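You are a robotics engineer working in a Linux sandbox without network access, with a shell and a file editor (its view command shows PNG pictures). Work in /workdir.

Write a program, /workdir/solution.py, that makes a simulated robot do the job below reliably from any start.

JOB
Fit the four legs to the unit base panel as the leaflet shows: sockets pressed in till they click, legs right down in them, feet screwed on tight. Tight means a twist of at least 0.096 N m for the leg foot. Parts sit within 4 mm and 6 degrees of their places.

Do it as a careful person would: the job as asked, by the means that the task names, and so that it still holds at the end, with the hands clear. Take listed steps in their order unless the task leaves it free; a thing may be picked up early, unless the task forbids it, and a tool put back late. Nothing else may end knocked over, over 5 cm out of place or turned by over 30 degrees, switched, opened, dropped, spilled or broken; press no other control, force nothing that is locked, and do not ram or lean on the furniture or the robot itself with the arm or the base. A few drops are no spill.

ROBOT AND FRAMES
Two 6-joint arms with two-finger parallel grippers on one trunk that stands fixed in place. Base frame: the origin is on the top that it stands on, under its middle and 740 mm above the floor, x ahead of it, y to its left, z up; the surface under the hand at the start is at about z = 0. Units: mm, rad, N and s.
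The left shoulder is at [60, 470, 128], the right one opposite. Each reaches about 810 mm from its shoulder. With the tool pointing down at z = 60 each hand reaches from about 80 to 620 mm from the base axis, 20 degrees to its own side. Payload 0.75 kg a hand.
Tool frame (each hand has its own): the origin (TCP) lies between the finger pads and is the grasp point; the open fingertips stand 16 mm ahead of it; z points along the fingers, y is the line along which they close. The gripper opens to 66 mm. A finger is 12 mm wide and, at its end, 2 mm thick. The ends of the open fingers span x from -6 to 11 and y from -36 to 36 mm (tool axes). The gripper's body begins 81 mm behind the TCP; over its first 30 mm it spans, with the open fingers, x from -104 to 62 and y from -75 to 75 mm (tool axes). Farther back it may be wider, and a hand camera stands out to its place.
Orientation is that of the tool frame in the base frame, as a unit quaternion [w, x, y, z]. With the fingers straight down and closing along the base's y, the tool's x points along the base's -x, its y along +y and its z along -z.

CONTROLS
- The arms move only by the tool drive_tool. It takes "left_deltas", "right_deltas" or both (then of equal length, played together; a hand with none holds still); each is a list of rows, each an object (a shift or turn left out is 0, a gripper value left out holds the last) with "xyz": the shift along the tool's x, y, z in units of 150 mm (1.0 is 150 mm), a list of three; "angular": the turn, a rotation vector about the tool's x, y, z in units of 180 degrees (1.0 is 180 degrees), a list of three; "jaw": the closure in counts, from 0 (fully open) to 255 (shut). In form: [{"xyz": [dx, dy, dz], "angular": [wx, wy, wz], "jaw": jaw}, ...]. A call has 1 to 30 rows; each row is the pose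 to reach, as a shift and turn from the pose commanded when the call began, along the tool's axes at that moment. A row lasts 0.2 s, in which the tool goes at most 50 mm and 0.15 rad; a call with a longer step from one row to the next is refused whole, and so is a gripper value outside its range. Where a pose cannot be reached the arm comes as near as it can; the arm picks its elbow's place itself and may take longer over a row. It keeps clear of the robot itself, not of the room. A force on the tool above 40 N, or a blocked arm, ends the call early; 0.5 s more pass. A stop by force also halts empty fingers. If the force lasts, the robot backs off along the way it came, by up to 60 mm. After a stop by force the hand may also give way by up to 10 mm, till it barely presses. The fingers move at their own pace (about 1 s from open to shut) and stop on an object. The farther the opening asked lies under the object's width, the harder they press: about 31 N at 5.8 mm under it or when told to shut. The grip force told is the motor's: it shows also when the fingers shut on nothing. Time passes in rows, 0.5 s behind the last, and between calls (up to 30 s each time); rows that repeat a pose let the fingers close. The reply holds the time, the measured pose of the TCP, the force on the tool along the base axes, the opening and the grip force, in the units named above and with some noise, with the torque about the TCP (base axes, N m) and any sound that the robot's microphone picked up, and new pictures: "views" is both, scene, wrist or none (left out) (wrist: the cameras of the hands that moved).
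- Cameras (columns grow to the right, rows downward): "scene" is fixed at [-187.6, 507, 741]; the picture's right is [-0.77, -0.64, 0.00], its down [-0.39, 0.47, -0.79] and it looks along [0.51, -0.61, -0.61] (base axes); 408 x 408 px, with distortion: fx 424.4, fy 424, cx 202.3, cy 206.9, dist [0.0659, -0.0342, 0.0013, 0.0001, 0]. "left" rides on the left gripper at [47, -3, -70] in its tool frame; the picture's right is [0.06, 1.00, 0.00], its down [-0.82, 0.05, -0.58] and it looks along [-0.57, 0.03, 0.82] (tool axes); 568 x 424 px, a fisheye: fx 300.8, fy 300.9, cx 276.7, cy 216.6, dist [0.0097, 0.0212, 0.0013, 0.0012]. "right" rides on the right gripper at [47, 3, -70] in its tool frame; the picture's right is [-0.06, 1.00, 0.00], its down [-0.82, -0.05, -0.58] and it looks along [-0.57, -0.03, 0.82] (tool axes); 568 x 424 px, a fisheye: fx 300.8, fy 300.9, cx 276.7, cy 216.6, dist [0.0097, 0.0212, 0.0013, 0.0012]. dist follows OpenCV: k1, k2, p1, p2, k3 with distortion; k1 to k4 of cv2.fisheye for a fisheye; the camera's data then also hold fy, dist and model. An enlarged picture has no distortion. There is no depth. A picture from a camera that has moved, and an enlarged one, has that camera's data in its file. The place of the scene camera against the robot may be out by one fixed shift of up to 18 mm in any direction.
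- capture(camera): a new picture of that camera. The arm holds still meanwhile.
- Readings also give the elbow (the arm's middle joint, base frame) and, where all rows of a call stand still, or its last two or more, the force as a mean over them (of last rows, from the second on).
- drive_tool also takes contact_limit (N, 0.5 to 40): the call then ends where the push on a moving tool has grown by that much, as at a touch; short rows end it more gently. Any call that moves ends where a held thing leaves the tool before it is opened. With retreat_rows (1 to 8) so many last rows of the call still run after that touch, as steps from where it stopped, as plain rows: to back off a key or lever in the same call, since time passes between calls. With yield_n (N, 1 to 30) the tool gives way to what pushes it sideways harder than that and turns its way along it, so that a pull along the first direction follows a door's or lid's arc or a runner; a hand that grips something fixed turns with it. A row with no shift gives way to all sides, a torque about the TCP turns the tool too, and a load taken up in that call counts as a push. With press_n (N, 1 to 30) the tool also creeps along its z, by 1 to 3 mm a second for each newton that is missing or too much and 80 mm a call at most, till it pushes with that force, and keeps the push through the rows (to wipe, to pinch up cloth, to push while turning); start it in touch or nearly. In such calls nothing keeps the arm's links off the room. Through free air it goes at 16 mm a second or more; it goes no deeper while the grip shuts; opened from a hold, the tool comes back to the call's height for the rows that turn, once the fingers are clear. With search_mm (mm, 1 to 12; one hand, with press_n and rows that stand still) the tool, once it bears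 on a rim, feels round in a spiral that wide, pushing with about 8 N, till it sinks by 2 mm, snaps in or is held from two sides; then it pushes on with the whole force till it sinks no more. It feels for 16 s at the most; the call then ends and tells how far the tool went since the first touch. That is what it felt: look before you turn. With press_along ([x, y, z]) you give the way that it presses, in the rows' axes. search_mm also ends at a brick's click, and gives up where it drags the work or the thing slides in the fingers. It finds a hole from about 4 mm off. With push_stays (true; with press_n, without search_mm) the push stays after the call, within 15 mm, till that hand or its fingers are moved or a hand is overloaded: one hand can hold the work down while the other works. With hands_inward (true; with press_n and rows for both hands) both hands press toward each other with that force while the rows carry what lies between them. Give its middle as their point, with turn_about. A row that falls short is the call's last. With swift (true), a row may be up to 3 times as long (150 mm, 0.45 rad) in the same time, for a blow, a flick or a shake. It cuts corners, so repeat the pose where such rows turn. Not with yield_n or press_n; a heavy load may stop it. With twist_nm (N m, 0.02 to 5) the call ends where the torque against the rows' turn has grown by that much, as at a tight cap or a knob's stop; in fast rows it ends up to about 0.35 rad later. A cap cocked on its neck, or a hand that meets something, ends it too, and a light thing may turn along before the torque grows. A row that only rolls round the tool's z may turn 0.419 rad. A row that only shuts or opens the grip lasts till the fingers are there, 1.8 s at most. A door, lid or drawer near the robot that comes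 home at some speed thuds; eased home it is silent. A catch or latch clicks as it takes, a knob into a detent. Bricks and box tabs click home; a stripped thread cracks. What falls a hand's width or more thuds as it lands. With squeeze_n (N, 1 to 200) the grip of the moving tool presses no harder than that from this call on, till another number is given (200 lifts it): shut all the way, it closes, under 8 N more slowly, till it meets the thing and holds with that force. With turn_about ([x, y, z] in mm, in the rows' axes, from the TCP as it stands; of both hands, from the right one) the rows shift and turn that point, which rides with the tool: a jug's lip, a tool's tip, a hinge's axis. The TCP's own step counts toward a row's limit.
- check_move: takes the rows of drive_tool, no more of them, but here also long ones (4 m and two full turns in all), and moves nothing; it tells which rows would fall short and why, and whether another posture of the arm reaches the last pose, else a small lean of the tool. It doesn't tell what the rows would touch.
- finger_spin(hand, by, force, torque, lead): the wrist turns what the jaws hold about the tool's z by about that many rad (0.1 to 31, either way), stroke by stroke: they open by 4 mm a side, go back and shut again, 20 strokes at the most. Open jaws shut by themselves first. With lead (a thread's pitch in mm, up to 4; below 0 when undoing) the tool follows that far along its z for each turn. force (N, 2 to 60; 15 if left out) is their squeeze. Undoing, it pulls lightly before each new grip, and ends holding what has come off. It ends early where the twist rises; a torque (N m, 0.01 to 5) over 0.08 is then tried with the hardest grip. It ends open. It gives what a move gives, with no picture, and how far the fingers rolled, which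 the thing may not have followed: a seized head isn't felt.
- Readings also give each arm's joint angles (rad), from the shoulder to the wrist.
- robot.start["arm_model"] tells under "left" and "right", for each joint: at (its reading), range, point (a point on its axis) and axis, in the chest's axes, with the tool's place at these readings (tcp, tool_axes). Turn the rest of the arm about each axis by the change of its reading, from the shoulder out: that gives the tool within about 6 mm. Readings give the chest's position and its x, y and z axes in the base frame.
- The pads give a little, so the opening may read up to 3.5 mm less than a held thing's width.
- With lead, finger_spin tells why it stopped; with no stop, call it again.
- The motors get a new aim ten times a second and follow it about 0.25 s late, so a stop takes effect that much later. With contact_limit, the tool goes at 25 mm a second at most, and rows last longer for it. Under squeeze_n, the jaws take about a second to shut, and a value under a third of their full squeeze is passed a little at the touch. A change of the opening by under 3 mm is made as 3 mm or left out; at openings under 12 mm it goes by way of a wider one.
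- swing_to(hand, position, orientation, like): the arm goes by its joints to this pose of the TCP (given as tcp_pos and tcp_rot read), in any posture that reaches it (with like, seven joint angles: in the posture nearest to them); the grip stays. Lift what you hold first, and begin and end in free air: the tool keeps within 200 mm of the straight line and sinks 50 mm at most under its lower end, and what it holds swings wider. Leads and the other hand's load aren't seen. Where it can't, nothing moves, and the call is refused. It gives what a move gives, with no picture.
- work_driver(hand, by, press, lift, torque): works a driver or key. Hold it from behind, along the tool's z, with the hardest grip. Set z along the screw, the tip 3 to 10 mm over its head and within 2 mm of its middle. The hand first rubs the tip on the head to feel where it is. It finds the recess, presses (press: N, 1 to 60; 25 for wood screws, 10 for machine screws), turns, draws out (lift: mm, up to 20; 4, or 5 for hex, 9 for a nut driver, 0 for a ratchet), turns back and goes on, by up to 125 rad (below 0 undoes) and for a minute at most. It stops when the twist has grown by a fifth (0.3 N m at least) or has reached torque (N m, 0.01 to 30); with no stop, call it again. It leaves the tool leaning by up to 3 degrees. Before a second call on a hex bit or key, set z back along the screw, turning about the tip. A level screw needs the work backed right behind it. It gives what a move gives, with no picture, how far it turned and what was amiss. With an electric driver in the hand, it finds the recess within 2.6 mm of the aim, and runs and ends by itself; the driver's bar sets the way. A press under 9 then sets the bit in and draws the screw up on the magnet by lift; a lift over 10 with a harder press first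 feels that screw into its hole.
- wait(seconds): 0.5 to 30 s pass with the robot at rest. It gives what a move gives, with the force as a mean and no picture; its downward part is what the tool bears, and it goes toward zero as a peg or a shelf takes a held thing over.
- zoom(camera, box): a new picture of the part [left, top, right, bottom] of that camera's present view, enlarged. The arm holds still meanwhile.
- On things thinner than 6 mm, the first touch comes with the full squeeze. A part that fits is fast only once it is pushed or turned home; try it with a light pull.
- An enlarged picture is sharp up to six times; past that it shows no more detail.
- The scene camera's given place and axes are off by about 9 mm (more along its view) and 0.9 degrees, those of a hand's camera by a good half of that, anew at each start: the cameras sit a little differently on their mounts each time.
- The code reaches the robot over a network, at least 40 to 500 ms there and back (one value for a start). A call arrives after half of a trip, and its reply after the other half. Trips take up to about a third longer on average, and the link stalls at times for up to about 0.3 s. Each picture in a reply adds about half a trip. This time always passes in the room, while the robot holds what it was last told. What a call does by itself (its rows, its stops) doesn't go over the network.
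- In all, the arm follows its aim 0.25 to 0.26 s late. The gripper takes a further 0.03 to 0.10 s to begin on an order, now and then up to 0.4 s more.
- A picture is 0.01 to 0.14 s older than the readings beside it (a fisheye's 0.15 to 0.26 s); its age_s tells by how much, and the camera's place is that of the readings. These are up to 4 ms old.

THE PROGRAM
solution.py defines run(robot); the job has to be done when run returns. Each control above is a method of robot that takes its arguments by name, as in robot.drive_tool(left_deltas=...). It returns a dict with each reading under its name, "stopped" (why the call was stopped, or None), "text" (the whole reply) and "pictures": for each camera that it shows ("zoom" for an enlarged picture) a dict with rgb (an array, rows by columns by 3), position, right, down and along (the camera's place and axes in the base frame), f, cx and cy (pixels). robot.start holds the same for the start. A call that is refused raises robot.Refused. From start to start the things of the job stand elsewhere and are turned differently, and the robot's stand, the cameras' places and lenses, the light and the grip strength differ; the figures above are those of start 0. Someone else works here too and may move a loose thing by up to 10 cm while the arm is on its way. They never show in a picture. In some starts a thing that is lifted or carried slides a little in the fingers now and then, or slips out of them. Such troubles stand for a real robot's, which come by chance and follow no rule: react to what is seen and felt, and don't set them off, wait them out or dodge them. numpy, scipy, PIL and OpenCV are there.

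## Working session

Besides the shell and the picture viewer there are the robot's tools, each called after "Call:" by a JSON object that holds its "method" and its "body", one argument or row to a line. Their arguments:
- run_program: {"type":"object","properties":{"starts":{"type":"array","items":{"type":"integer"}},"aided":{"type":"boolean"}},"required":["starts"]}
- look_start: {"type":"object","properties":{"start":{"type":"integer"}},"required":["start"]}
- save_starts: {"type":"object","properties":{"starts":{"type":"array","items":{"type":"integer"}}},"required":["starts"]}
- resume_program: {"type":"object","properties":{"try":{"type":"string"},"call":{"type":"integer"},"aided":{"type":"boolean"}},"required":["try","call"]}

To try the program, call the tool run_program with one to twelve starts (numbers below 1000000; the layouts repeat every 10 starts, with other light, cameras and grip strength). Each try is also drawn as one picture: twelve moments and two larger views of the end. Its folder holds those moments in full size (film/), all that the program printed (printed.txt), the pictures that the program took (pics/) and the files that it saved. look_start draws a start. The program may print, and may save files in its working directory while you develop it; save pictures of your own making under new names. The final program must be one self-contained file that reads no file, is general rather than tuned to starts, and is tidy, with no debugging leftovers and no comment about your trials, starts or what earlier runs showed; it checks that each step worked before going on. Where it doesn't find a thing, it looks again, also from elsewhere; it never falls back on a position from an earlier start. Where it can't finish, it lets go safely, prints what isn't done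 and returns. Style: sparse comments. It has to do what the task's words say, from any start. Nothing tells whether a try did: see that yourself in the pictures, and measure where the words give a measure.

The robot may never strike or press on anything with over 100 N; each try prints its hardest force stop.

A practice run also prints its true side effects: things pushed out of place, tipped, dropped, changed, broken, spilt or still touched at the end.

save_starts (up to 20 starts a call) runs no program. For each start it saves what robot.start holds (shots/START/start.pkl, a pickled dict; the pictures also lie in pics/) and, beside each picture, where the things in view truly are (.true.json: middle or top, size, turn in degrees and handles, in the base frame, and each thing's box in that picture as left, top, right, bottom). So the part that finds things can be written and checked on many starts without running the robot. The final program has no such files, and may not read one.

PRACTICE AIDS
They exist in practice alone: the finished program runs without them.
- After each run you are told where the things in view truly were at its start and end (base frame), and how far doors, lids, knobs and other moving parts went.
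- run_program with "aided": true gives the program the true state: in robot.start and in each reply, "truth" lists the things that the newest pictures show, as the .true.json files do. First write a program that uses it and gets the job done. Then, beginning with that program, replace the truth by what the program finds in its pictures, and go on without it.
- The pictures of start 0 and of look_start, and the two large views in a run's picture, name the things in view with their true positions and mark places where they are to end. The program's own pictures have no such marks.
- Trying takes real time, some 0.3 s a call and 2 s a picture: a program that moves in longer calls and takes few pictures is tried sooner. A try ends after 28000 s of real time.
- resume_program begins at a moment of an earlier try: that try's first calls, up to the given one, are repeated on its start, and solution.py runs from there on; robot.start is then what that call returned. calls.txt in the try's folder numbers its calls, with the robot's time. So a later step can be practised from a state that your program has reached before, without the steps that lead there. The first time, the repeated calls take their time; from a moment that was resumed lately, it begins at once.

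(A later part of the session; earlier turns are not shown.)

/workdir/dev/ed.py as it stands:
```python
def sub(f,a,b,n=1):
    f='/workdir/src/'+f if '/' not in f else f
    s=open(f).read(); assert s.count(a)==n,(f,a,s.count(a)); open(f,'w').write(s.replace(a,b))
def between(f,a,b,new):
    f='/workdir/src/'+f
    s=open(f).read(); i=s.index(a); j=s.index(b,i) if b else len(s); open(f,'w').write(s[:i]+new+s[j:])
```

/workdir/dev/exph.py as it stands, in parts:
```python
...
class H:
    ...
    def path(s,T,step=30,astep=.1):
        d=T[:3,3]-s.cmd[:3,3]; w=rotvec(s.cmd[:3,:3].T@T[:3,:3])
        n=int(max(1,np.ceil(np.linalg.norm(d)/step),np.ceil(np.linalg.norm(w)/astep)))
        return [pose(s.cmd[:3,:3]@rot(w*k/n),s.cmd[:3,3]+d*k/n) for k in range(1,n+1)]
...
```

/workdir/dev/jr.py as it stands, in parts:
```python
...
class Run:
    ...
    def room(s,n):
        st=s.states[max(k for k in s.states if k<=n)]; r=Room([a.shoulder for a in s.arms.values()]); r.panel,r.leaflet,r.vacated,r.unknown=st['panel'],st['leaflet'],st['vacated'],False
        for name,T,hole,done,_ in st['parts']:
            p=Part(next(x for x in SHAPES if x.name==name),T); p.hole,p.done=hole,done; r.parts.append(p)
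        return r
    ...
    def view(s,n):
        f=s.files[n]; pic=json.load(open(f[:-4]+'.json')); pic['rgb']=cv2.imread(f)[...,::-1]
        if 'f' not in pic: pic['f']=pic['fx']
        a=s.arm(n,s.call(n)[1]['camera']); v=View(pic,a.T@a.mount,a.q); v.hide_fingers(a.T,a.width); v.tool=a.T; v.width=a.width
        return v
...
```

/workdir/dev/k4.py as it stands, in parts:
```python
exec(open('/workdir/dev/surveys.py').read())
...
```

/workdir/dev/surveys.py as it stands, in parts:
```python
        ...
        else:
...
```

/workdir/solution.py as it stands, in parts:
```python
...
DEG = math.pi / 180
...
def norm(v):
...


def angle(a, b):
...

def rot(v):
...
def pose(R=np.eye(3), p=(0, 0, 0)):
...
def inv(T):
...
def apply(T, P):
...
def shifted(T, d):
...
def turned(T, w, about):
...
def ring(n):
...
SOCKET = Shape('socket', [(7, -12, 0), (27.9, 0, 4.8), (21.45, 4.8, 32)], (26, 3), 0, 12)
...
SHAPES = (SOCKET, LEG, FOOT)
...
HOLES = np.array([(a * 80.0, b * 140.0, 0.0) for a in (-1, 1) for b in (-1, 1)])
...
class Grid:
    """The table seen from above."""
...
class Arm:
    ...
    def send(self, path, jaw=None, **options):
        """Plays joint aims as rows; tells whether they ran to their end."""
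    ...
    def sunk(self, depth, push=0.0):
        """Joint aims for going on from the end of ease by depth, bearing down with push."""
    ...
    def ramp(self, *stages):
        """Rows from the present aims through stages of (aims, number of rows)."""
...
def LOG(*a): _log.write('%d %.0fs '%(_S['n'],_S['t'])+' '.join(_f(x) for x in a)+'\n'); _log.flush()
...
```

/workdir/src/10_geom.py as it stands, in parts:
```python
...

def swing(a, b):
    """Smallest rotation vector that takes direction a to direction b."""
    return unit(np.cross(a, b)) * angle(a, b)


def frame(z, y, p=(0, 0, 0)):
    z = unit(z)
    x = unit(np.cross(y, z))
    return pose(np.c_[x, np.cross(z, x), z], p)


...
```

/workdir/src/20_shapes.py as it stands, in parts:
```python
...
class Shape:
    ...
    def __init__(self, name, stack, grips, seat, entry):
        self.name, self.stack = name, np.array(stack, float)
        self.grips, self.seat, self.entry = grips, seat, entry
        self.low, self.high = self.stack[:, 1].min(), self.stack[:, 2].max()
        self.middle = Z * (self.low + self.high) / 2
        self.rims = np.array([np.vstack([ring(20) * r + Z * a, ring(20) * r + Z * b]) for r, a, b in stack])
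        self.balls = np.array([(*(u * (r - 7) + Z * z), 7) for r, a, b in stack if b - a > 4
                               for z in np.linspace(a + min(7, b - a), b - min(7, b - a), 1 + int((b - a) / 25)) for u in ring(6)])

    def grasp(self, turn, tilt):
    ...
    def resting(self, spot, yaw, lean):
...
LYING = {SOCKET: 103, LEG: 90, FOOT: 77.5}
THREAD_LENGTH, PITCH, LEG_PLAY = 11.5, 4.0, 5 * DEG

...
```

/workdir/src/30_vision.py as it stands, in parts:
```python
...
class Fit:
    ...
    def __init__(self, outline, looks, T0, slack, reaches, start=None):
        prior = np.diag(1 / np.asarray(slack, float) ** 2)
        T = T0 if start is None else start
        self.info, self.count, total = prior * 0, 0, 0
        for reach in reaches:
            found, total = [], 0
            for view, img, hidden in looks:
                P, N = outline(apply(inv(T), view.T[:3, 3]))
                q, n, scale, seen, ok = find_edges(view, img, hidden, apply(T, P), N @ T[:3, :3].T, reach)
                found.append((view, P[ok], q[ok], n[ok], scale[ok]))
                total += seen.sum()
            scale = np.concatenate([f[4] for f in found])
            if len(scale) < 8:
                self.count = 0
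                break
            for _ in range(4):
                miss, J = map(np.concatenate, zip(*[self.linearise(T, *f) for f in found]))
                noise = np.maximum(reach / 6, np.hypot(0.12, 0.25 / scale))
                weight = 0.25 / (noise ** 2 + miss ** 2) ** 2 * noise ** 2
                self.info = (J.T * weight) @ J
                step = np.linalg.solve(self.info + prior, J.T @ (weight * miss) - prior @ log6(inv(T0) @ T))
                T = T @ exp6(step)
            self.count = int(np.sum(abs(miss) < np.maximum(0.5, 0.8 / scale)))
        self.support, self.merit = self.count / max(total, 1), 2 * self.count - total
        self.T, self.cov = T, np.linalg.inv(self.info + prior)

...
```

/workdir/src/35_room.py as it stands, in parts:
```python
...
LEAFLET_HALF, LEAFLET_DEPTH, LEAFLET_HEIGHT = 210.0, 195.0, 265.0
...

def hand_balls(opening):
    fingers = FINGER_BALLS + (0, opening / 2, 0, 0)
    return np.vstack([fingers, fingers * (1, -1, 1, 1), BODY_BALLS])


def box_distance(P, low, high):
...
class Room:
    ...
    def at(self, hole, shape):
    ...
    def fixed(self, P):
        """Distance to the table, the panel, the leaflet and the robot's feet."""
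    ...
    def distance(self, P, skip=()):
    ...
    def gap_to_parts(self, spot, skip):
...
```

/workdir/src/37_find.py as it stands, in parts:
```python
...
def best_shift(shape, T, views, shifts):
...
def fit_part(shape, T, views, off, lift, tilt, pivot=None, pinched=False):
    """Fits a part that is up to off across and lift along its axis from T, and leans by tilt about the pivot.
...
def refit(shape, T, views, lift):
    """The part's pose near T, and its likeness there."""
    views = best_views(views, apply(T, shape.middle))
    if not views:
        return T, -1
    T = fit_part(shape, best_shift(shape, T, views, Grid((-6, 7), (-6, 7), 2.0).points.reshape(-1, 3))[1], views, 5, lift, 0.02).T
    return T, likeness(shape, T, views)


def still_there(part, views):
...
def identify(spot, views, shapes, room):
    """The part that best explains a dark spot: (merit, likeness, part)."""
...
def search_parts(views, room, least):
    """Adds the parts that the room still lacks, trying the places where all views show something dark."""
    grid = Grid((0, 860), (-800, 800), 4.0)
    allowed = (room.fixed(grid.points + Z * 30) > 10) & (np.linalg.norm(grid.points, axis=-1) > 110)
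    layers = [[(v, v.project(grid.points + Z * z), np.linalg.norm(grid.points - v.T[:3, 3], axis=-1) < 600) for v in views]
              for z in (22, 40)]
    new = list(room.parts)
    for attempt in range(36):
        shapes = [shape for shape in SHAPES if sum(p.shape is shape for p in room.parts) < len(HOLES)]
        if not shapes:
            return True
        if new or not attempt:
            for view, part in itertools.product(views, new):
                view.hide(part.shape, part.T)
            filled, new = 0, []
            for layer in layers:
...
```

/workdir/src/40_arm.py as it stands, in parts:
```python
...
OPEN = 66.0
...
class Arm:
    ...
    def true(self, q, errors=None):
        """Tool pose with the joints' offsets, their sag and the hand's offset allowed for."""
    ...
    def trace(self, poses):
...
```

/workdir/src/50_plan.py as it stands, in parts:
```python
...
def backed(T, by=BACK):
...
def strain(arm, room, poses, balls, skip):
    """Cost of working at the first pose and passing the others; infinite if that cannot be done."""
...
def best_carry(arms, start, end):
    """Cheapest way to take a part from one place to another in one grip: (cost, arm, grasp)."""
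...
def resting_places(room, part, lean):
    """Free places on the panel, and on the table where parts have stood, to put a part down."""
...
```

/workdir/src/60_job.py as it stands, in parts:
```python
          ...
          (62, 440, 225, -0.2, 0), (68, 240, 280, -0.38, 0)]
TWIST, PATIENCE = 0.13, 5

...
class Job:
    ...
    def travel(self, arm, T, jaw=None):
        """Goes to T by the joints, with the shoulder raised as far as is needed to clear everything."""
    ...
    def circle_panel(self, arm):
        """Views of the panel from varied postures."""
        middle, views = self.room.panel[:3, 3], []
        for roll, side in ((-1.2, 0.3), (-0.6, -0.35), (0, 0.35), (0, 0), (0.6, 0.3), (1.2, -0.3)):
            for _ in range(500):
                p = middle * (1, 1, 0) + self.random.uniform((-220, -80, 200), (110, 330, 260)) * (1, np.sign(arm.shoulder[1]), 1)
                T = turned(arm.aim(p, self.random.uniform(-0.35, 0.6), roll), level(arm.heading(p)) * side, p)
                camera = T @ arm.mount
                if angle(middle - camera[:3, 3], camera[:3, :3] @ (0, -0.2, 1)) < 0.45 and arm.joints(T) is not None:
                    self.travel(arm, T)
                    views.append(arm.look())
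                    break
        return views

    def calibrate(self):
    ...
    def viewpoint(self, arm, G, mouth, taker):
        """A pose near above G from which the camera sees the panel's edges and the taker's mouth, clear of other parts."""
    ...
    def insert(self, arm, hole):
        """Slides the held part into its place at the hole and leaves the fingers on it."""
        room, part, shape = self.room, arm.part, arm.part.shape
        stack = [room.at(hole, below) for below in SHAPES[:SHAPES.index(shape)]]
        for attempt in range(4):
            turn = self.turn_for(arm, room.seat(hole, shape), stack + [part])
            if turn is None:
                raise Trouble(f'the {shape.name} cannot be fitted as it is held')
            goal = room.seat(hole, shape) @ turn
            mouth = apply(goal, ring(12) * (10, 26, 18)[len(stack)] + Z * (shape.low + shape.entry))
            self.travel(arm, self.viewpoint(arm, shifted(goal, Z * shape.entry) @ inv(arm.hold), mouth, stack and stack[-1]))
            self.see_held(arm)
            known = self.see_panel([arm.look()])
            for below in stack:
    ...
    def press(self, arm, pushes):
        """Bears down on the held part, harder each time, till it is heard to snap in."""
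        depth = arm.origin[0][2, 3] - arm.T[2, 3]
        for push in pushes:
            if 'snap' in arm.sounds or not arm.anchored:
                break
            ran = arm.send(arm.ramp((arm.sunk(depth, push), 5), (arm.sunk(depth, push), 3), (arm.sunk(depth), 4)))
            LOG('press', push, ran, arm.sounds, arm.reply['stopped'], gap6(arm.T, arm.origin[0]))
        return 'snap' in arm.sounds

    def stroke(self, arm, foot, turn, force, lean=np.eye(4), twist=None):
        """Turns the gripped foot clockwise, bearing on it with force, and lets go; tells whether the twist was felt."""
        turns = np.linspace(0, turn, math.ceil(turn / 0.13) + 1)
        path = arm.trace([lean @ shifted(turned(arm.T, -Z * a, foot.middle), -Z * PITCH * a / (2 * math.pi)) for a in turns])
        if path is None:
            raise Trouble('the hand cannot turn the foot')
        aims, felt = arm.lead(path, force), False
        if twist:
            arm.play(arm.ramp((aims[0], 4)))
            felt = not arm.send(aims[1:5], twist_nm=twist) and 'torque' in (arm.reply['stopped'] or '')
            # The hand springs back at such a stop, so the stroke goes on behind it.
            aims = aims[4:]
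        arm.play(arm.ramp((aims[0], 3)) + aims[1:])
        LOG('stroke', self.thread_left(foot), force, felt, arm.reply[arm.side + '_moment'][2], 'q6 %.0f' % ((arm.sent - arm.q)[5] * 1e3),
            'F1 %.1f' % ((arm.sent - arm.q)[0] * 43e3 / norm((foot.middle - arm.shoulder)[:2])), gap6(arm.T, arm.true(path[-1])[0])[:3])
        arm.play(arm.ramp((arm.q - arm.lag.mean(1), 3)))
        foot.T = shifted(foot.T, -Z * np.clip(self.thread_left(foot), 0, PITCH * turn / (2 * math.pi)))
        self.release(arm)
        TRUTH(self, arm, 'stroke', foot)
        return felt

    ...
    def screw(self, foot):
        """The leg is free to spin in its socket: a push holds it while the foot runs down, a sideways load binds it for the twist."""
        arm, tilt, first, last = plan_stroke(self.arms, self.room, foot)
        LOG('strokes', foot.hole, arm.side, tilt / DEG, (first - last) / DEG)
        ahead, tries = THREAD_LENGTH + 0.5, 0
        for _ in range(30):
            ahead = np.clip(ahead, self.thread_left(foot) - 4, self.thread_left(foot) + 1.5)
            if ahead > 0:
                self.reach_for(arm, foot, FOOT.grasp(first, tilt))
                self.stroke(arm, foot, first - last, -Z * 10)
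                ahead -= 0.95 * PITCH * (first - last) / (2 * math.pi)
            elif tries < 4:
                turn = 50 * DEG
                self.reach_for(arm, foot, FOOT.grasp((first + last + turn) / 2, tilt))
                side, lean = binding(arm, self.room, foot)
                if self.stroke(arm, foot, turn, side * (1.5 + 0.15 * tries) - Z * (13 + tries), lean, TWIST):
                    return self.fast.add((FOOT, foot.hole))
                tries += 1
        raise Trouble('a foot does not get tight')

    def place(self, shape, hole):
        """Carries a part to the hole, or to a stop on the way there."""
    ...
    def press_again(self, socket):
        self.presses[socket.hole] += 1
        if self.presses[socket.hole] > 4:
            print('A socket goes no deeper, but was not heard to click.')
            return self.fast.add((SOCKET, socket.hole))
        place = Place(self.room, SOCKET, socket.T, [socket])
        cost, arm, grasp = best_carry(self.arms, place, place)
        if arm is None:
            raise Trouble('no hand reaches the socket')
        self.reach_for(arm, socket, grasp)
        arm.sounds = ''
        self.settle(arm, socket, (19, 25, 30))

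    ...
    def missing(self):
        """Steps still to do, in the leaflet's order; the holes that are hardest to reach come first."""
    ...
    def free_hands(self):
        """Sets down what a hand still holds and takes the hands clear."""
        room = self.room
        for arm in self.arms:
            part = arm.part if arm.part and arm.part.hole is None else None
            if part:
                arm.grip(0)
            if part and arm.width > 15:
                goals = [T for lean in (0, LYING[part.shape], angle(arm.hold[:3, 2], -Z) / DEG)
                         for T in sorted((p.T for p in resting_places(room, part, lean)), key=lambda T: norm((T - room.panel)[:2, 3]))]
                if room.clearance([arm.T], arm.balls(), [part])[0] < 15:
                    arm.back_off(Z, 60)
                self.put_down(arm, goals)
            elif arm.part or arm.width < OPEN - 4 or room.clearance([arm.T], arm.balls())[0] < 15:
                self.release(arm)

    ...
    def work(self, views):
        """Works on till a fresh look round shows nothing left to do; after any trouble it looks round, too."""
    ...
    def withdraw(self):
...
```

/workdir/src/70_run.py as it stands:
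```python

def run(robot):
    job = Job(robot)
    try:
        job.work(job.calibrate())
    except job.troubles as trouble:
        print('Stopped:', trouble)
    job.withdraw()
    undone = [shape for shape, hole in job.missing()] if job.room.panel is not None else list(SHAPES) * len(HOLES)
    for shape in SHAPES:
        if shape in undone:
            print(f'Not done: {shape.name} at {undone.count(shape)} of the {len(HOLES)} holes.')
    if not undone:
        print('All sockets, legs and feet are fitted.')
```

```bash
cd /workdir; (python3 dev/k4.py 37 d > v/a.txt 2>&1 &  python3 dev/k4.py 7 d > v/b.txt 2>&1; wait); sed 's/array//; s/  */ /g' v/a.txt | tr '\n' ';' | cut -c1-2600; echo; echo; sed 's/array//; s/  */ /g' v/b.txt | tr '\n' ';' | cut -c1-2000
```

```text
0:-49(0) 0:-49(0) 0:-49(0) 0:-46(1) [504. 148.] 0.96 0.76 ('socket', 26, ([496., 147., 22.]));[352. 132.] 0.96 0.98 ('socket', 0, ([345., 141., 27.]));[ 680. -372.] 0.95 0.73 ('leg', 1, ([ 675., -375., 48.]));[ 300. -412.] 0.94 0.83 ('leg', 0, ([ 298., -415., 49.]));[ 444. -420.] 0.94 0.9 ('leg', 0, ([ 443., -422., 48.]));[580. 236.] 0.93 0.96 ('socket', 0, ([586., 243., 20.]));[452. 336.] 0.93 0.94 ('socket', 0, ([465., 335., 23.]));[ 132. -312.] 0.91 0.39 ('leg', 0, ([ 132., -313., 49.]));[ 512. -532.] 0.91 0.97 ('foot', 0, ([ 522., -534., 21.]));[ 388. -616.] 0.91 0.96 ('foot', 0, ([ 386., -630., 20.]));[ 764. -384.] 0.9 0.97 ('foot', 0, ([ 757., -399., 21.]));[ 836. -320.] 0.87 0.01 ('leg', 89, ([ 851., -308., 16.]));[ 248. -504.] 0.86 0.94 ('foot', 0, ([ 243., -518., 19.]));[ 812. -312.] 0.86 0 None;[836. 96.] 0.86 0 None;[836. 124.] 0.83 0 None;[ 832. -344.] 0.81 0.01 ('leg', 89, ([ 851., -308., 16.]));[856. 80.] 0.79 0 None;[808. 156.] 0.79 0 None;[ 836. -280.] 0.76 0.02 ('leg', 89, ([ 853.,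 -308., 15.]));[832. 152.] 0.76 0 None;[ 832. -436.] 0.76 0.12 ('leg', 90, ([ 850., -395., 17.]));[ 808. -336.] 0.76 0 None;[ 832. -372.] 0.75 0.03 ('leg', 90, ([ 852., -396., 15.]));[ 812. -284.] 0.74 0 None;[828. 176.] 0.73 0 None;[804. 180.] 0.7 0 None;[ 808. -424.] 0.69 0.03 ('leg', 90, ([ 783., -410., 17.]));[ 808. -364.] 0.67 0 None;[ 832. -736.] 0.66 0 None;[ 832. -400.] 0.64 0.1 ('leg', 90, ([ 852., -396., 15.]));[ 828. -760.] 0.64 0 None;[828. 204.] 0.63 0 None;[828. 328.] 0.63 0 None;[ 856. -184.] 0.62 0 None;[ 856. -216.] 0.61 0 None;[ 132. -312.] 0.91 0.39 ('leg', 0, ([ 132., -313., 49.]));[ 836. -320.] 0.87 0.01 ('leg', 89, ([ 851., -308., 16.]));[ 812. -312.] 0.86 0 None;[836. 96.] 0.86 0 None;[836. 124.] 0.83 0 None;[ 832. -344.] 0.81 0.01 ('leg', 89, ([ 851., -308., 16.]));[856. 80.] 0.79 0 None;[808. 156.] 0.79 0 None;[ 836. -280.] 0.76 0.02 ('leg', 89, ([ 853., -308., 15.]));[832. 152.] 0.76 0 None;[ 832. -436.] 0.76 0.12 ('leg', 90, ([ 850., -395., 17.]));[ 808. -336.] 0.76 0 None;[ 832. -372.] 0.75 0.03 ('leg', 90, ([ 852., -396., 15.]));[ 812. -284.] 0.74 0 None;[828. 176.] 0.73 0 None;[804. 180.] 0.7 0 None;[ 808. -424.] 0.69 0.03 ('leg', 90, ([ 783., -410., 17.]));[ 808. -364.] 0.67 0 None;[ 832. -736.] 0.66 0 None;[ 832. -400.] 0.64 0.1 ('leg', 90, ([ 852., -396., 15.]));[ 828. -760.] 0.64 0 None;[828. 204.] 0.63 0 None;[828. 328.] 0.63 0 None;[ 856. -184.] 0.62 0 None;[ 856. -216.] 0.61 0 None;[828. 452.] 0.61 0 None;[ 852. -300.] 0.61 0 None;[ 832. -708.] 0.61 0 None;[ 156. -388.] 0.61 0.17 ('leg', 0, ([ 137., -408., 49.]));[ 828. -460


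0:-49(-0) 0:-49(0) 0:-49(0) 0:-49(-0) [332. 144.] 0.95 0.98 ('socket', 0, ([345., 142., 29.]));[504. 144.] 0.95 0.67 ('socket', 28, ([494., 146., 21.]));[ 444. -420.] 0.93 0.9 ('leg', 0, ([ 443., -422., 47.]));[576. 248.] 0.93 0.79 ('socket', 0, ([583., 244., 21.]));[ 132. -312.] 0.92 0.68 ('leg', 1, ([ 131., -313., 48.]));[ 676. -372.] 0.92 0.79 ('leg', 0, ([ 674., -374., 49.]));[ 388. -616.] 0.92 0.92 ('foot', 0, ([ 386., -629., 20.]));[472. 348.] 0.91 0.92 ('socket', 0, ([465., 336., 20.]));[ 300. -416.] 0.91 0.8 ('leg', 0, ([ 299., -416., 48.]));[ 516. -524.] 0.91 0.9 ('foot', 0, ([ 523., -534., 20.]));[ 252. -504.] 0.88 0.9 ('foot', 0, ([ 244., -518., 20.]));[ 736. -404.] 0.67 0.28 ('foot', 71, ([ 737., -429., 26.]));[832. 80.] 0.62 0 None;[644. 568.] 0.6 0.08 ('foot', 0, ([625., 571., 20.]));[ 828. -724.] 0.6 0 None;[608. 568.] 0.56 0.12 ('foot', 0, ([588., 572., 20.]));[856. 72.] 0.55 0 None;[ 828. -752.] 0.55 0 None;[ 804. -716.] 0.55 0 None;[ 708. -404.] 0.52 0.2 ('foot', 81, ([ 724., -388., 25.]));[376. 92.] 0.52 0 None;[ 736. -404.] 0.67 0.28 ('foot', 71, ([ 737., -429., 26.]));[832. 80.] 0.62 0 None;[644. 568.] 0.6 0.08 ('foot', 0, ([625., 571., 20.]));[ 828. -724.] 0.6 0 None;[608. 568.] 0.56 0.12 ('foot', 0, ([588., 572., 20.]));[856. 72.] 0.55 0 None;[ 828. -752.] 0.55 0 None;[ 804. -716.] 0.55 0 None;[ 708. -404.] 0.52 0.2 ('foot', 81, ([ 724., -388., 25.]));[376. 92.] 0.52 0 None;start15 False 11 [] 26s;
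```

```bash
cd /workdir; python3 - <<'E'
import sys; sys.path.insert(0,'dev')
from ed import *
sub('37_find.py',"for attempt in range(36):","for attempt in range(60):")
sub('37_find.py',"""    if not views:
        return T, -1""","""    if not views:
        return T, -1""")
sub('60_job.py',"""            ran = arm.send(arm.ramp((arm.sunk(depth, push), 5), (arm.sunk(depth, push), 3), (arm.sunk(depth), 4)))
            LOG('press', push, ran, arm.sounds,""","""            arm.send(arm.ramp((arm.sunk(depth, push), 5), (arm.sunk(depth, push), 3), (arm.sunk(depth), 4)))
            LOG('press', push, arm.sounds,""")
sub('60_job.py',"""        if self.presses[socket.hole] > 4:
            print('A socket goes no deeper, but was not heard to click.')
            return self.fast.add((SOCKET, socket.hole))
""","""        if self.presses[socket.hole] > PRESSES:
            return self.fast.add((SOCKET, socket.hole))
""")
sub('60_job.py',"TWIST, PATIENCE = 0.13, 5","TWIST, PRESSES, PATIENCE = 0.13, 4, 5")
s=open('src/60_job.py').read()
s+='''
    def report(self):
        undone = [shape for shape, hole in self.missing()] if self.room.panel is not None else SHAPES * len(HOLES)
        faults = [f'{shape.name} at {undone.count(shape)} of the {len(HOLES)} holes' for shape in SHAPES if shape in undone]
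        faults += ['a socket went no deeper, but was not heard to click' for n in self.presses if n > PRESSES]
        print('Not done: ' + '; '.join(faults) + '.' if faults else 'All sockets, legs and feet are fitted.')
'''
open('src/60_job.py','w').write(s)
open('src/70_run.py','w').write('''

def run(robot):
    job = Job(robot)
    try:
        job.work(job.calibrate())
    except job.troubles as trouble:
        print('Stopped:', trouble)
    job.withdraw()
    job.report()
''')
E
cat > dev/final.py <<'E'
import ast,glob
src=''.join(open(f).read() for f in sorted(glob.glob('/workdir/src/[0-8]*.py')))
def dbg(n):
    if isinstance(n,ast.Expr) and isinstance(n.value,ast.Call) and getattr(n.value.func,'id','') in('LOG','TRUTH','SNAP','CHECK'): return True
    return isinstance(n,ast.If) and (getattr(n.test,'id','')=='DEBUG' or all(map(dbg,n.body)))
drop={k for n in ast.walk(ast.parse(src)) if isinstance(n,ast.stmt) and dbg(n) for k in range(n.lineno,n.end_lineno+1)}
out=''.join(l for k,l in enumerate(src.splitlines(True),1) if k not in drop)
compile(out,'s','exec'); open('/workdir/solution.py','w').write(out)
import re,collections
t=ast.parse(out); names=collections.Counter(re.findall(r'[A-Za-z_]\w*',out))
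defs={n.name for n in ast.walk(t) if isinstance(n,(ast.FunctionDef,ast.ClassDef))}|{n.id for n in ast.walk(t) if isinstance(n,ast.Name)}|{n.attr for n in ast.walk(t) if isinstance(n,ast.Attribute) and isinstance(n.ctx,ast.Store)}
print('once:',[d for d in defs if names[d]==1 and d not in dir(__builtins__)])
for f in ast.walk(t):
    if isinstance(f,ast.FunctionDef):
        st={n.id for n in ast.walk(f) if isinstance(n,ast.Name) and isinstance(n.ctx,ast.Store)}|{a.arg for a in f.args.args}
        ld={n.id for n in ast.walk(f) if isinstance(n,ast.Name) and isinstance(n.ctx,ast.Load)}
        if st-ld-{'_','self'}: print(f.name,st-ld-{'_','self'})
print(len(out.splitlines()),'lines; longest',max(map(len,out.splitlines())))
E
python3 dev/final.py; grep -n -e LOG -e TRUTH -e DEBUG -e SNAP -e CHECK solution.py
```

```text
once: ['swing']
insert {'attempt'}
press_again {'cost'}
report {'hole'}
1590 lines; longest 135
```

```bash
cd /workdir; python3 - <<'E'
import sys; sys.path.insert(0,'dev')
from ed import *
between('10_geom.py',"def swing(a, b):","def frame(","")
sub('60_job.py',"""        for attempt in range(4):
            turn = self.turn_for""","""        for _ in range(4):
            turn = self.turn_for""")
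sub('60_job.py',"cost, arm, grasp = best_carry(self.arms, place, place)","_, arm, grasp = best_carry(self.arms, place, place)")
sub('60_job.py',"[shape for shape, hole in self.missing()]","[shape for shape, _ in self.missing()]")
E
python3 dev/final.py; for f in src/*.py; do grep -v -e LOG -e DEBUG $f | awk -v f=$f 'length>120{print substr(f,5,2)":"$0}'; done
```

```text
once: []
1585 lines; longest 135
20:                               for z in np.linspace(a + min(7, b - a), b - min(7, b - a), 1 + int((b - a) / 25)) for u in ring(6)])
20:LEG = Shape('leg', [(15.2, 0, 2.5), (16.75, 2.5, 33), (17.05, 33, 72), (16.3, 72, 93.2), (14, 93.2, 96)], (76, 20), 5, 27)
35:FINGER_BALLS = np.array([(x, y, z, r) for x in (-1, 7) for y, z, r in ((1, 14, 2), (2, 7, 3), (3, 0, 4), (4, -10, 5), (6, -22, 7))]
35:BODY_BALLS = np.array([(x, y, z, 20) for x in np.linspace(-84, 42, 5) for y in np.linspace(-55, 55, 4) for z in (-101, -128)]
35:        below = self.panel @ pose(p=HOLES[hole]) if shape is SOCKET else self.at(hole, SHAPES[SHAPES.index(shape) - 1]).T
35:            box = box_distance(Q, np.array([0, -LEAFLET_HALF, -99]), np.array([LEAFLET_DEPTH, LEAFLET_HALF, LEAFLET_HEIGHT]))
35:        return min([p.shape.distance(apply(inv(p.T), spot + Z * 20)) for p in self.parts if p not in skip], default=math.inf)
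37:    return np.where(x < 28, np.where(outside < 0, 1.0, -1.0 * (outside < 16)), 0) * (1 + 3 * (abs(y) > LEAFLET_HALF - 20))
37:            slid, leans = norm(apply(fit.T, pivot) - apply(tool @ hold, pivot)), angle(fit.T[:3, 2], (tool @ hold)[:3, 2])
37:    T = fit_part(shape, best_shift(shape, T, views, Grid((-6, 7), (-6, 7), 2.0).points.reshape(-1, 3))[1], views, 5, lift, 0.02).T
37:        guesses = [best_shift(shape, shape.resting(spot + Z * z, yaw * DEG, lean * DEG), views[:3], shifts @ rot(Z * yaw * DEG).T)
37:    layers = [[(v, v.project(grid.points + Z * z), np.linalg.norm(grid.points - v.T[:3, 3], axis=-1) < 600) for v in views]
37:            merit, score, part = max((merit, score, part), identify(part.middle * (1, 1, 0), views, shapes, room), key=lambda f: f[0])
40:        return q if inside and q[4] > 3.3 * margin and abs(q[3]) < 2.2 - 5 * margin and q[2] > self.crook + 4 * margin else None
40:        """Fits the arm's errors, all but the swivel's, to views of the panel; gives the panel's pose in this arm's terms."""
40:                    sights.append((view.q, inv(self.true(view.q)[0]) @ fit.T, np.linalg.cholesky(np.linalg.inv(fit.cov + play)).T))
50:                cost = strain(arm, self.room, [G, backed(G, 35), backed(G), shifted(G, Z * 85)], hand_balls(OPEN), self.skip)
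50:        if room.distance(spot[None] + Z * 45, room.parts)[0] > 35 and room.gap_to_parts(spot, [part]) > (75 if lean else 55):
50:            ends = [next((k for k in range(19) if not free(middle + side * (k + 1) * step)), 19) * step for side in (1, -1)]
60:            heading, roll = inward * (np.array([heading * DEG, roll]) + jitter * self.random.uniform(-1, 1, 2) * (0.15, 0.6))
60:                p = middle * (1, 1, 0) + self.random.uniform((-220, -80, 200), (110, 330, 260)) * (1, np.sign(arm.shoulder[1]), 1)
60:        room.parts += [p for p in before if p.hole is None and p is not self.target and p.T[2, 2] > 0.8 and still_there(p, views)]
60:            if other is not part and (nearer or part is arm.part or other.shape is SOCKET and other.hole == part.hole is not None):
60:            return strain(arm, self.room, [G, backed(G), shifted(G, Z * 85)], hand_balls(OPEN), skip) + angle(G[:3, 2], -Z) ** 2
60:        """A pose near above G from which the camera sees the panel's edges and the taker's mouth, clear of other parts."""
60:            self.travel(arm, self.viewpoint(arm, shifted(goal, Z * shape.entry) @ inv(arm.hold), mouth, stack and stack[-1]))
60:        path = arm.trace([lean @ shifted(turned(arm.T, -Z * a, foot.middle), -Z * PITCH * a / (2 * math.pi)) for a in turns])
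60:            'F1 %.1f' % ((arm.sent - arm.q)[0] * 43e3 / norm((foot.middle - arm.shoulder)[:2])), gap6(arm.T, arm.true(path[-1])[0])[:3])
60:        """The leg is free to spin in its socket: a push holds it while the foot runs down, a sideways load binds it for the twist."""
60:                         for T in sorted((p.T for p in resting_places(room, part, lean)), key=lambda T: norm((T - room.panel)[:2, 3]))]
60:        faults = [f'{shape.name} at {undone.count(shape)} of the {len(HOLES)} holes' for shape in SHAPES if shape in undone]
```

```bash
cd /workdir; cp -r src /tmp/src_bak; python3 - <<'E'
import sys; sys.path.insert(0,'dev')
from ed import *
sub('20_shapes.py',"""        self.balls = np.array([(*(u * (r - 7) + Z * z), 7) for r, a, b in stack if b - a > 4
                               for z in np.linspace(a + min(7, b - a), b - min(7, b - a), 1 + int((b - a) / 25)) for u in ring(6)])
""","""        self.balls = np.array([(*(u * (r - 7) + Z * z), 7) for r, a, b in stack if b - a > 4 for u in ring(6)
                               for z in np.linspace(a + min(7, b - a), b - min(7, b - a), 1 + int((b - a) / 25))])
""")
sub('20_shapes.py',"(14, 93.2, 96)], (76, 20), 5, 27)","(14, 93.2, 96)],\n            (76, 20), 5, 27)")
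between('35_room.py',"FINGER_BALLS = ","\n\ndef hand_balls","""FINGER_BALLS = np.array([(x, y, z, r) for y, z, r in ((1, 14, 2), (2, 7, 3), (3, 0, 4), (4, -10, 5), (6, -22, 7))
                         for x in (-1, 7)] + [(4, 13, -37, 15), (4, 23, -56, 24)])
BODY_BALLS = np.array([(x, y, z, 20) for x in np.linspace(-84, 42, 5) for y in np.linspace(-55, 55, 4)
                       for z in (-101, -128)] + [(47, 0, -80, 22), (0, 0, -160, 55), (0, 0, -205, 55)])
""")
sub('35_room.py',"""        below = self.panel @ pose(p=HOLES[hole]) if shape is SOCKET else self.at(hole, SHAPES[SHAPES.index(shape) - 1]).T
        return below @ pose(p=Z * shape.seat)
""","""        if shape is SOCKET:
            return self.panel @ pose(p=HOLES[hole] + Z * shape.seat)
        return self.at(hole, SHAPES[SHAPES.index(shape) - 1]).T @ pose(p=Z * shape.seat)
""")
sub('35_room.py',"box_distance(Q, np.array([0, -LEAFLET_HALF, -99]), np.array([LEAFLET_DEPTH, LEAFLET_HALF, LEAFLET_HEIGHT]))","box_distance(Q, (0, -LEAFLET_HALF, -99), (LEAFLET_DEPTH, LEAFLET_HALF, LEAFLET_HEIGHT))")
sub('35_room.py',"""        return min([p.shape.distance(apply(inv(p.T), spot + Z * 20)) for p in self.parts if p not in skip], default=math.inf)
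""","""        gaps = [p.shape.distance(apply(inv(p.T), spot + Z * 20)) for p in self.parts if p not in skip]
        return min(gaps, default=math.inf)
""")
sub('37_find.py',"""    return np.where(x < 28, np.where(outside < 0, 1.0, -1.0 * (outside < 16)), 0) * (1 + 3 * (abs(y) > LEAFLET_HALF - 20))
""","""    corner = abs(y) > LEAFLET_HALF - 20
    return np.where(x < 28, np.where(outside < 0, 1.0, -1.0 * (outside < 16)), 0) * (1 + 3 * corner)
""")
sub('37_find.py',"""            slid, leans = norm(apply(fit.T, pivot) - apply(tool @ hold, pivot)), angle(fit.T[:3, 2], (tool @ hold)[:3, 2])
""","""            slid = norm(apply(fit.T, pivot) - apply(tool @ hold, pivot))
            leans = angle(fit.T[:3, 2], (tool @ hold)[:3, 2])
""")
sub('37_find.py',"""    T = fit_part(shape, best_shift(shape, T, views, Grid((-6, 7), (-6, 7), 2.0).points.reshape(-1, 3))[1], views, 5, lift, 0.02).T
""","""    _, T = best_shift(shape, T, views, Grid((-6, 7), (-6, 7), 2.0).points.reshape(-1, 3))
    T = fit_part(shape, T, views, 5, lift, 0.02).T
""")
sub('37_find.py',"""        guesses = [best_shift(shape, shape.resting(spot + Z * z, yaw * DEG, lean * DEG), views[:3], shifts @ rot(Z * yaw * DEG).T)
                   for yaw in yaws for z in heights]
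""","""        guesses = [best_shift(shape, shape.resting(spot + Z * z, yaw, lean * DEG), views[:3], shifts @ rot(Z * yaw).T)
                   for yaw in yaws * DEG for z in heights]
""")
sub('37_find.py',"""np.linalg.norm(grid.points - v.T[:3, 3], axis=-1) < 600) for v in views]
              for z in (22, 40)]""","""np.linalg.norm(grid.points - v.T[:3, 3], axis=-1) < 600)
               for v in views] for z in (22, 40)]""")
sub('37_find.py',"""            merit, score, part = max((merit, score, part), identify(part.middle * (1, 1, 0), views, shapes, room), key=lambda f: f[0])
""","""            again = identify(part.middle * (1, 1, 0), views, shapes, room)
            merit, score, part = max((merit, score, part), again, key=lambda f: f[0])
""")
sub('40_arm.py',"""        return q if inside and q[4] > 3.3 * margin and abs(q[3]) < 2.2 - 5 * margin and q[2] > self.crook + 4 * margin else None
""","""        regular = inside and q[4] > 3.3 * margin and abs(q[3]) < 2.2 - 5 * margin and q[2] > self.crook + 4 * margin
        return q if regular else None
""")
sub('40_arm.py',"to views of the panel; gives the panel's pose in this arm's terms.","to views of the panel; gives the panel's pose as it sees it.")
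sub('40_arm.py',"""                    sights.append((view.q, inv(self.true(view.q)[0]) @ fit.T, np.linalg.cholesky(np.linalg.inv(fit.cov + play)).T))
""","""                    weights = np.linalg.cholesky(np.linalg.inv(fit.cov + play)).T
                    sights.append((view.q, inv(self.true(view.q)[0]) @ fit.T, weights))
""")
sub('50_plan.py',"""                cost = strain(arm, self.room, [G, backed(G, 35), backed(G), shifted(G, Z * 85)], hand_balls(OPEN), self.skip)
""","""                poses = [G, backed(G, 35), backed(G), shifted(G, Z * 85)]
                cost = strain(arm, self.room, poses, hand_balls(OPEN), self.skip)
""")
sub('50_plan.py',"""        if room.distance(spot[None] + Z * 45, room.parts)[0] > 35 and room.gap_to_parts(spot, [part]) > (75 if lean else 55):
""","""        if room.fixed(spot + Z * 45) > 35 and room.gap_to_parts(spot, [part]) > (75 if lean else 55):
""")
sub('50_plan.py',"""19) * step for side in (1, -1)]
""","""19) * step
                    for side in (1, -1)]
""")
sub('60_job.py',"""            heading, roll = inward * (np.array([heading * DEG, roll]) + jitter * self.random.uniform(-1, 1, 2) * (0.15, 0.6))
""","""            heading, roll = inward * ((heading * DEG, roll) + jitter * self.random.uniform(-1, 1, 2) * (0.15, 0.6))
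""")
sub('60_job.py',"""                p = middle * (1, 1, 0) + self.random.uniform((-220, -80, 200), (110, 330, 260)) * (1, np.sign(arm.shoulder[1]), 1)
""","""                p = middle * (1, 1, 0) + self.random.uniform((-220, -80, 200), (110, 330, 260)) * mirror
""")
sub('60_job.py',"middle, views = self.room.panel[:3, 3], []\n","middle, mirror, views = self.room.panel[:3, 3], (1, np.sign(arm.shoulder[1]), 1), []\n")
sub('60_job.py',"""        room.parts += [p for p in before if p.hole is None and p is not self.target and p.T[2, 2] > 0.8 and still_there(p, views)]
""","""        standing = [p for p in before if p.hole is None and p is not self.target and p.T[2, 2] > 0.8]
        room.parts += [p for p in standing if still_there(p, views)]
""")
sub('60_job.py',"""            if other is not part and (nearer or part is arm.part or other.shape is SOCKET and other.hole == part.hole is not None):
""","""            under = other.shape is SOCKET and part.hole is not None and other.hole == part.hole
            if other is not part and (nearer or under or part is arm.part):
""")
sub('60_job.py',"""            return strain(arm, self.room, [G, backed(G), shifted(G, Z * 85)], hand_balls(OPEN), skip) + angle(G[:3, 2], -Z) ** 2
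""","""            poses = [G, backed(G), shifted(G, Z * 85)]
            return strain(arm, self.room, poses, hand_balls(OPEN), skip) + angle(G[:3, 2], -Z) ** 2
""")
sub('60_job.py',"A pose near above G from which the camera sees the panel's edges and the taker's mouth, clear of other parts.","A pose above G from which the camera sees the panel's edges and the taker's mouth past the other parts.")
sub('60_job.py',"""            self.travel(arm, self.viewpoint(arm, shifted(goal, Z * shape.entry) @ inv(arm.hold), mouth, stack and stack[-1]))
""","""            entry = shifted(goal, Z * shape.entry) @ inv(arm.hold)
            self.travel(arm, self.viewpoint(arm, entry, mouth, stack[-1] if stack else None))
""")
sub('60_job.py',"""        turns = np.linspace(0, turn, math.ceil(turn / 0.13) + 1)
        path = arm.trace([lean @ shifted(turned(arm.T, -Z * a, foot.middle), -Z * PITCH * a / (2 * math.pi)) for a in turns])
""","""        turns = np.linspace(0, turn, math.ceil(turn / 0.13) + 1)
        path = arm.trace([lean @ shifted(turned(arm.T, -Z * a, foot.middle), -Z * LEAD * a) for a in turns])
""")
sub('60_job.py',"PITCH * turn / (2 * math.pi)","LEAD * turn")
sub('60_job.py',"0.95 * PITCH * (first - last) / (2 * math.pi)","0.95 * LEAD * (first - last)")
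sub('20_shapes.py',"THREAD_LENGTH, PITCH, LEG_PLAY = 11.5, 4.0, 5 * DEG","THREAD_LENGTH, LEAD, LEG_PLAY = 11.5, 4.0 / (2 * math.pi), 5 * DEG")
sub('60_job.py','''"""The leg is free to spin in its socket: a push holds it while the foot runs down, a sideways load binds it for the twist."""''','''"""The leg can spin in its socket: a push holds it while the foot runs down, a side load for the twist."""''')
sub('60_job.py',"""                goals = [T for lean in (0, LYING[part.shape], angle(arm.hold[:3, 2], -Z) / DEG)
                         for T in sorted((p.T for p in resting_places(room, part, lean)), key=lambda T: norm((T - room.panel)[:2, 3]))]
""","""                goals = []
                for lean in (0, LYING[part.shape], angle(arm.hold[:3, 2], -Z) / DEG):
                    places = [place.T for place in resting_places(room, part, lean)]
                    goals += sorted(places, key=lambda T: norm((T - room.panel)[:2, 3]))
""")
sub('60_job.py',"""        faults = [f'{shape.name} at {undone.count(shape)} of the {len(HOLES)} holes' for shape in SHAPES if shape in undone]
""","""        faults = [f'{shape.name} at {undone.count(shape)} of the holes' for shape in SHAPES if shape in undone]
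""")
E
python3 dev/final.py; awk 'length>120' solution.py; python3 dev/c8.py 2,3 "[(0,0,0,0)]"; python3 dev/k4.py 36; grep -n '#' solution.py
```

```text
once: []
1602 lines; longest 120
(0, 0, 0, 0) _start6 s3l 15(0) s1l 0(0) s2l 37(6)>[ 340. -100.] s2r 0(0) s0l -30(0)>[400. -30.] s0r 15(0) l3r 45(3) l1r 30(1) l2r 15(0) l0r 15(2) f3r 45(3) [l 37 120] f1r 30(2) [l 0 190] f2r 0(0) [r 0 190] f0r -15(0) [r 0 190] 19s
start44 True 12 [] 22s
23:# ---------------------------------------------------------------- geometry
100:# ---------------------------------------------------------------- shapes
172:# The panel's frame lies in the middle of its upper face.
181:        # The long sides are white like the face, so a side in view ends at its lower edge.
197:# Corners of a finger in the tool frame, y counted from its pad.
220:# ---------------------------------------------------------------- pictures
418:# ---------------------------------------------------------------- the room
421:# The hand as balls (x, y, z, radius) in the tool frame; for the fingers y is counted from the pad.
503:# ---------------------------------------------------------------- finding things
505:# Ways a part can rest: shape, lean in degrees, and whether that is a usual way.
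647:        # The sockets' stand is as thick as the panel and has holes for their pegs.
682:            # Darkness much wider than a part is the floor beyond the table.
698:# ---------------------------------------------------------------- one arm
701:# Reading minus command of each joint while it rises and while it falls.
735:    # Kinematics
818:    # Commands
965:    # Calibration
1023:# ---------------------------------------------------------------- planning
1139:# ---------------------------------------------------------------- the job
1141:# Poses for looking over the table: heading toward the other arm (degrees), reach, height, lean, roll.
1163:    # Getting about
1192:    # Looking round
1314:    # Handling
1428:            # A leg that is well inside its socket sinks home once it is let go.
1461:            # The hand springs back at such a stop, so the stroke goes on behind it.
```

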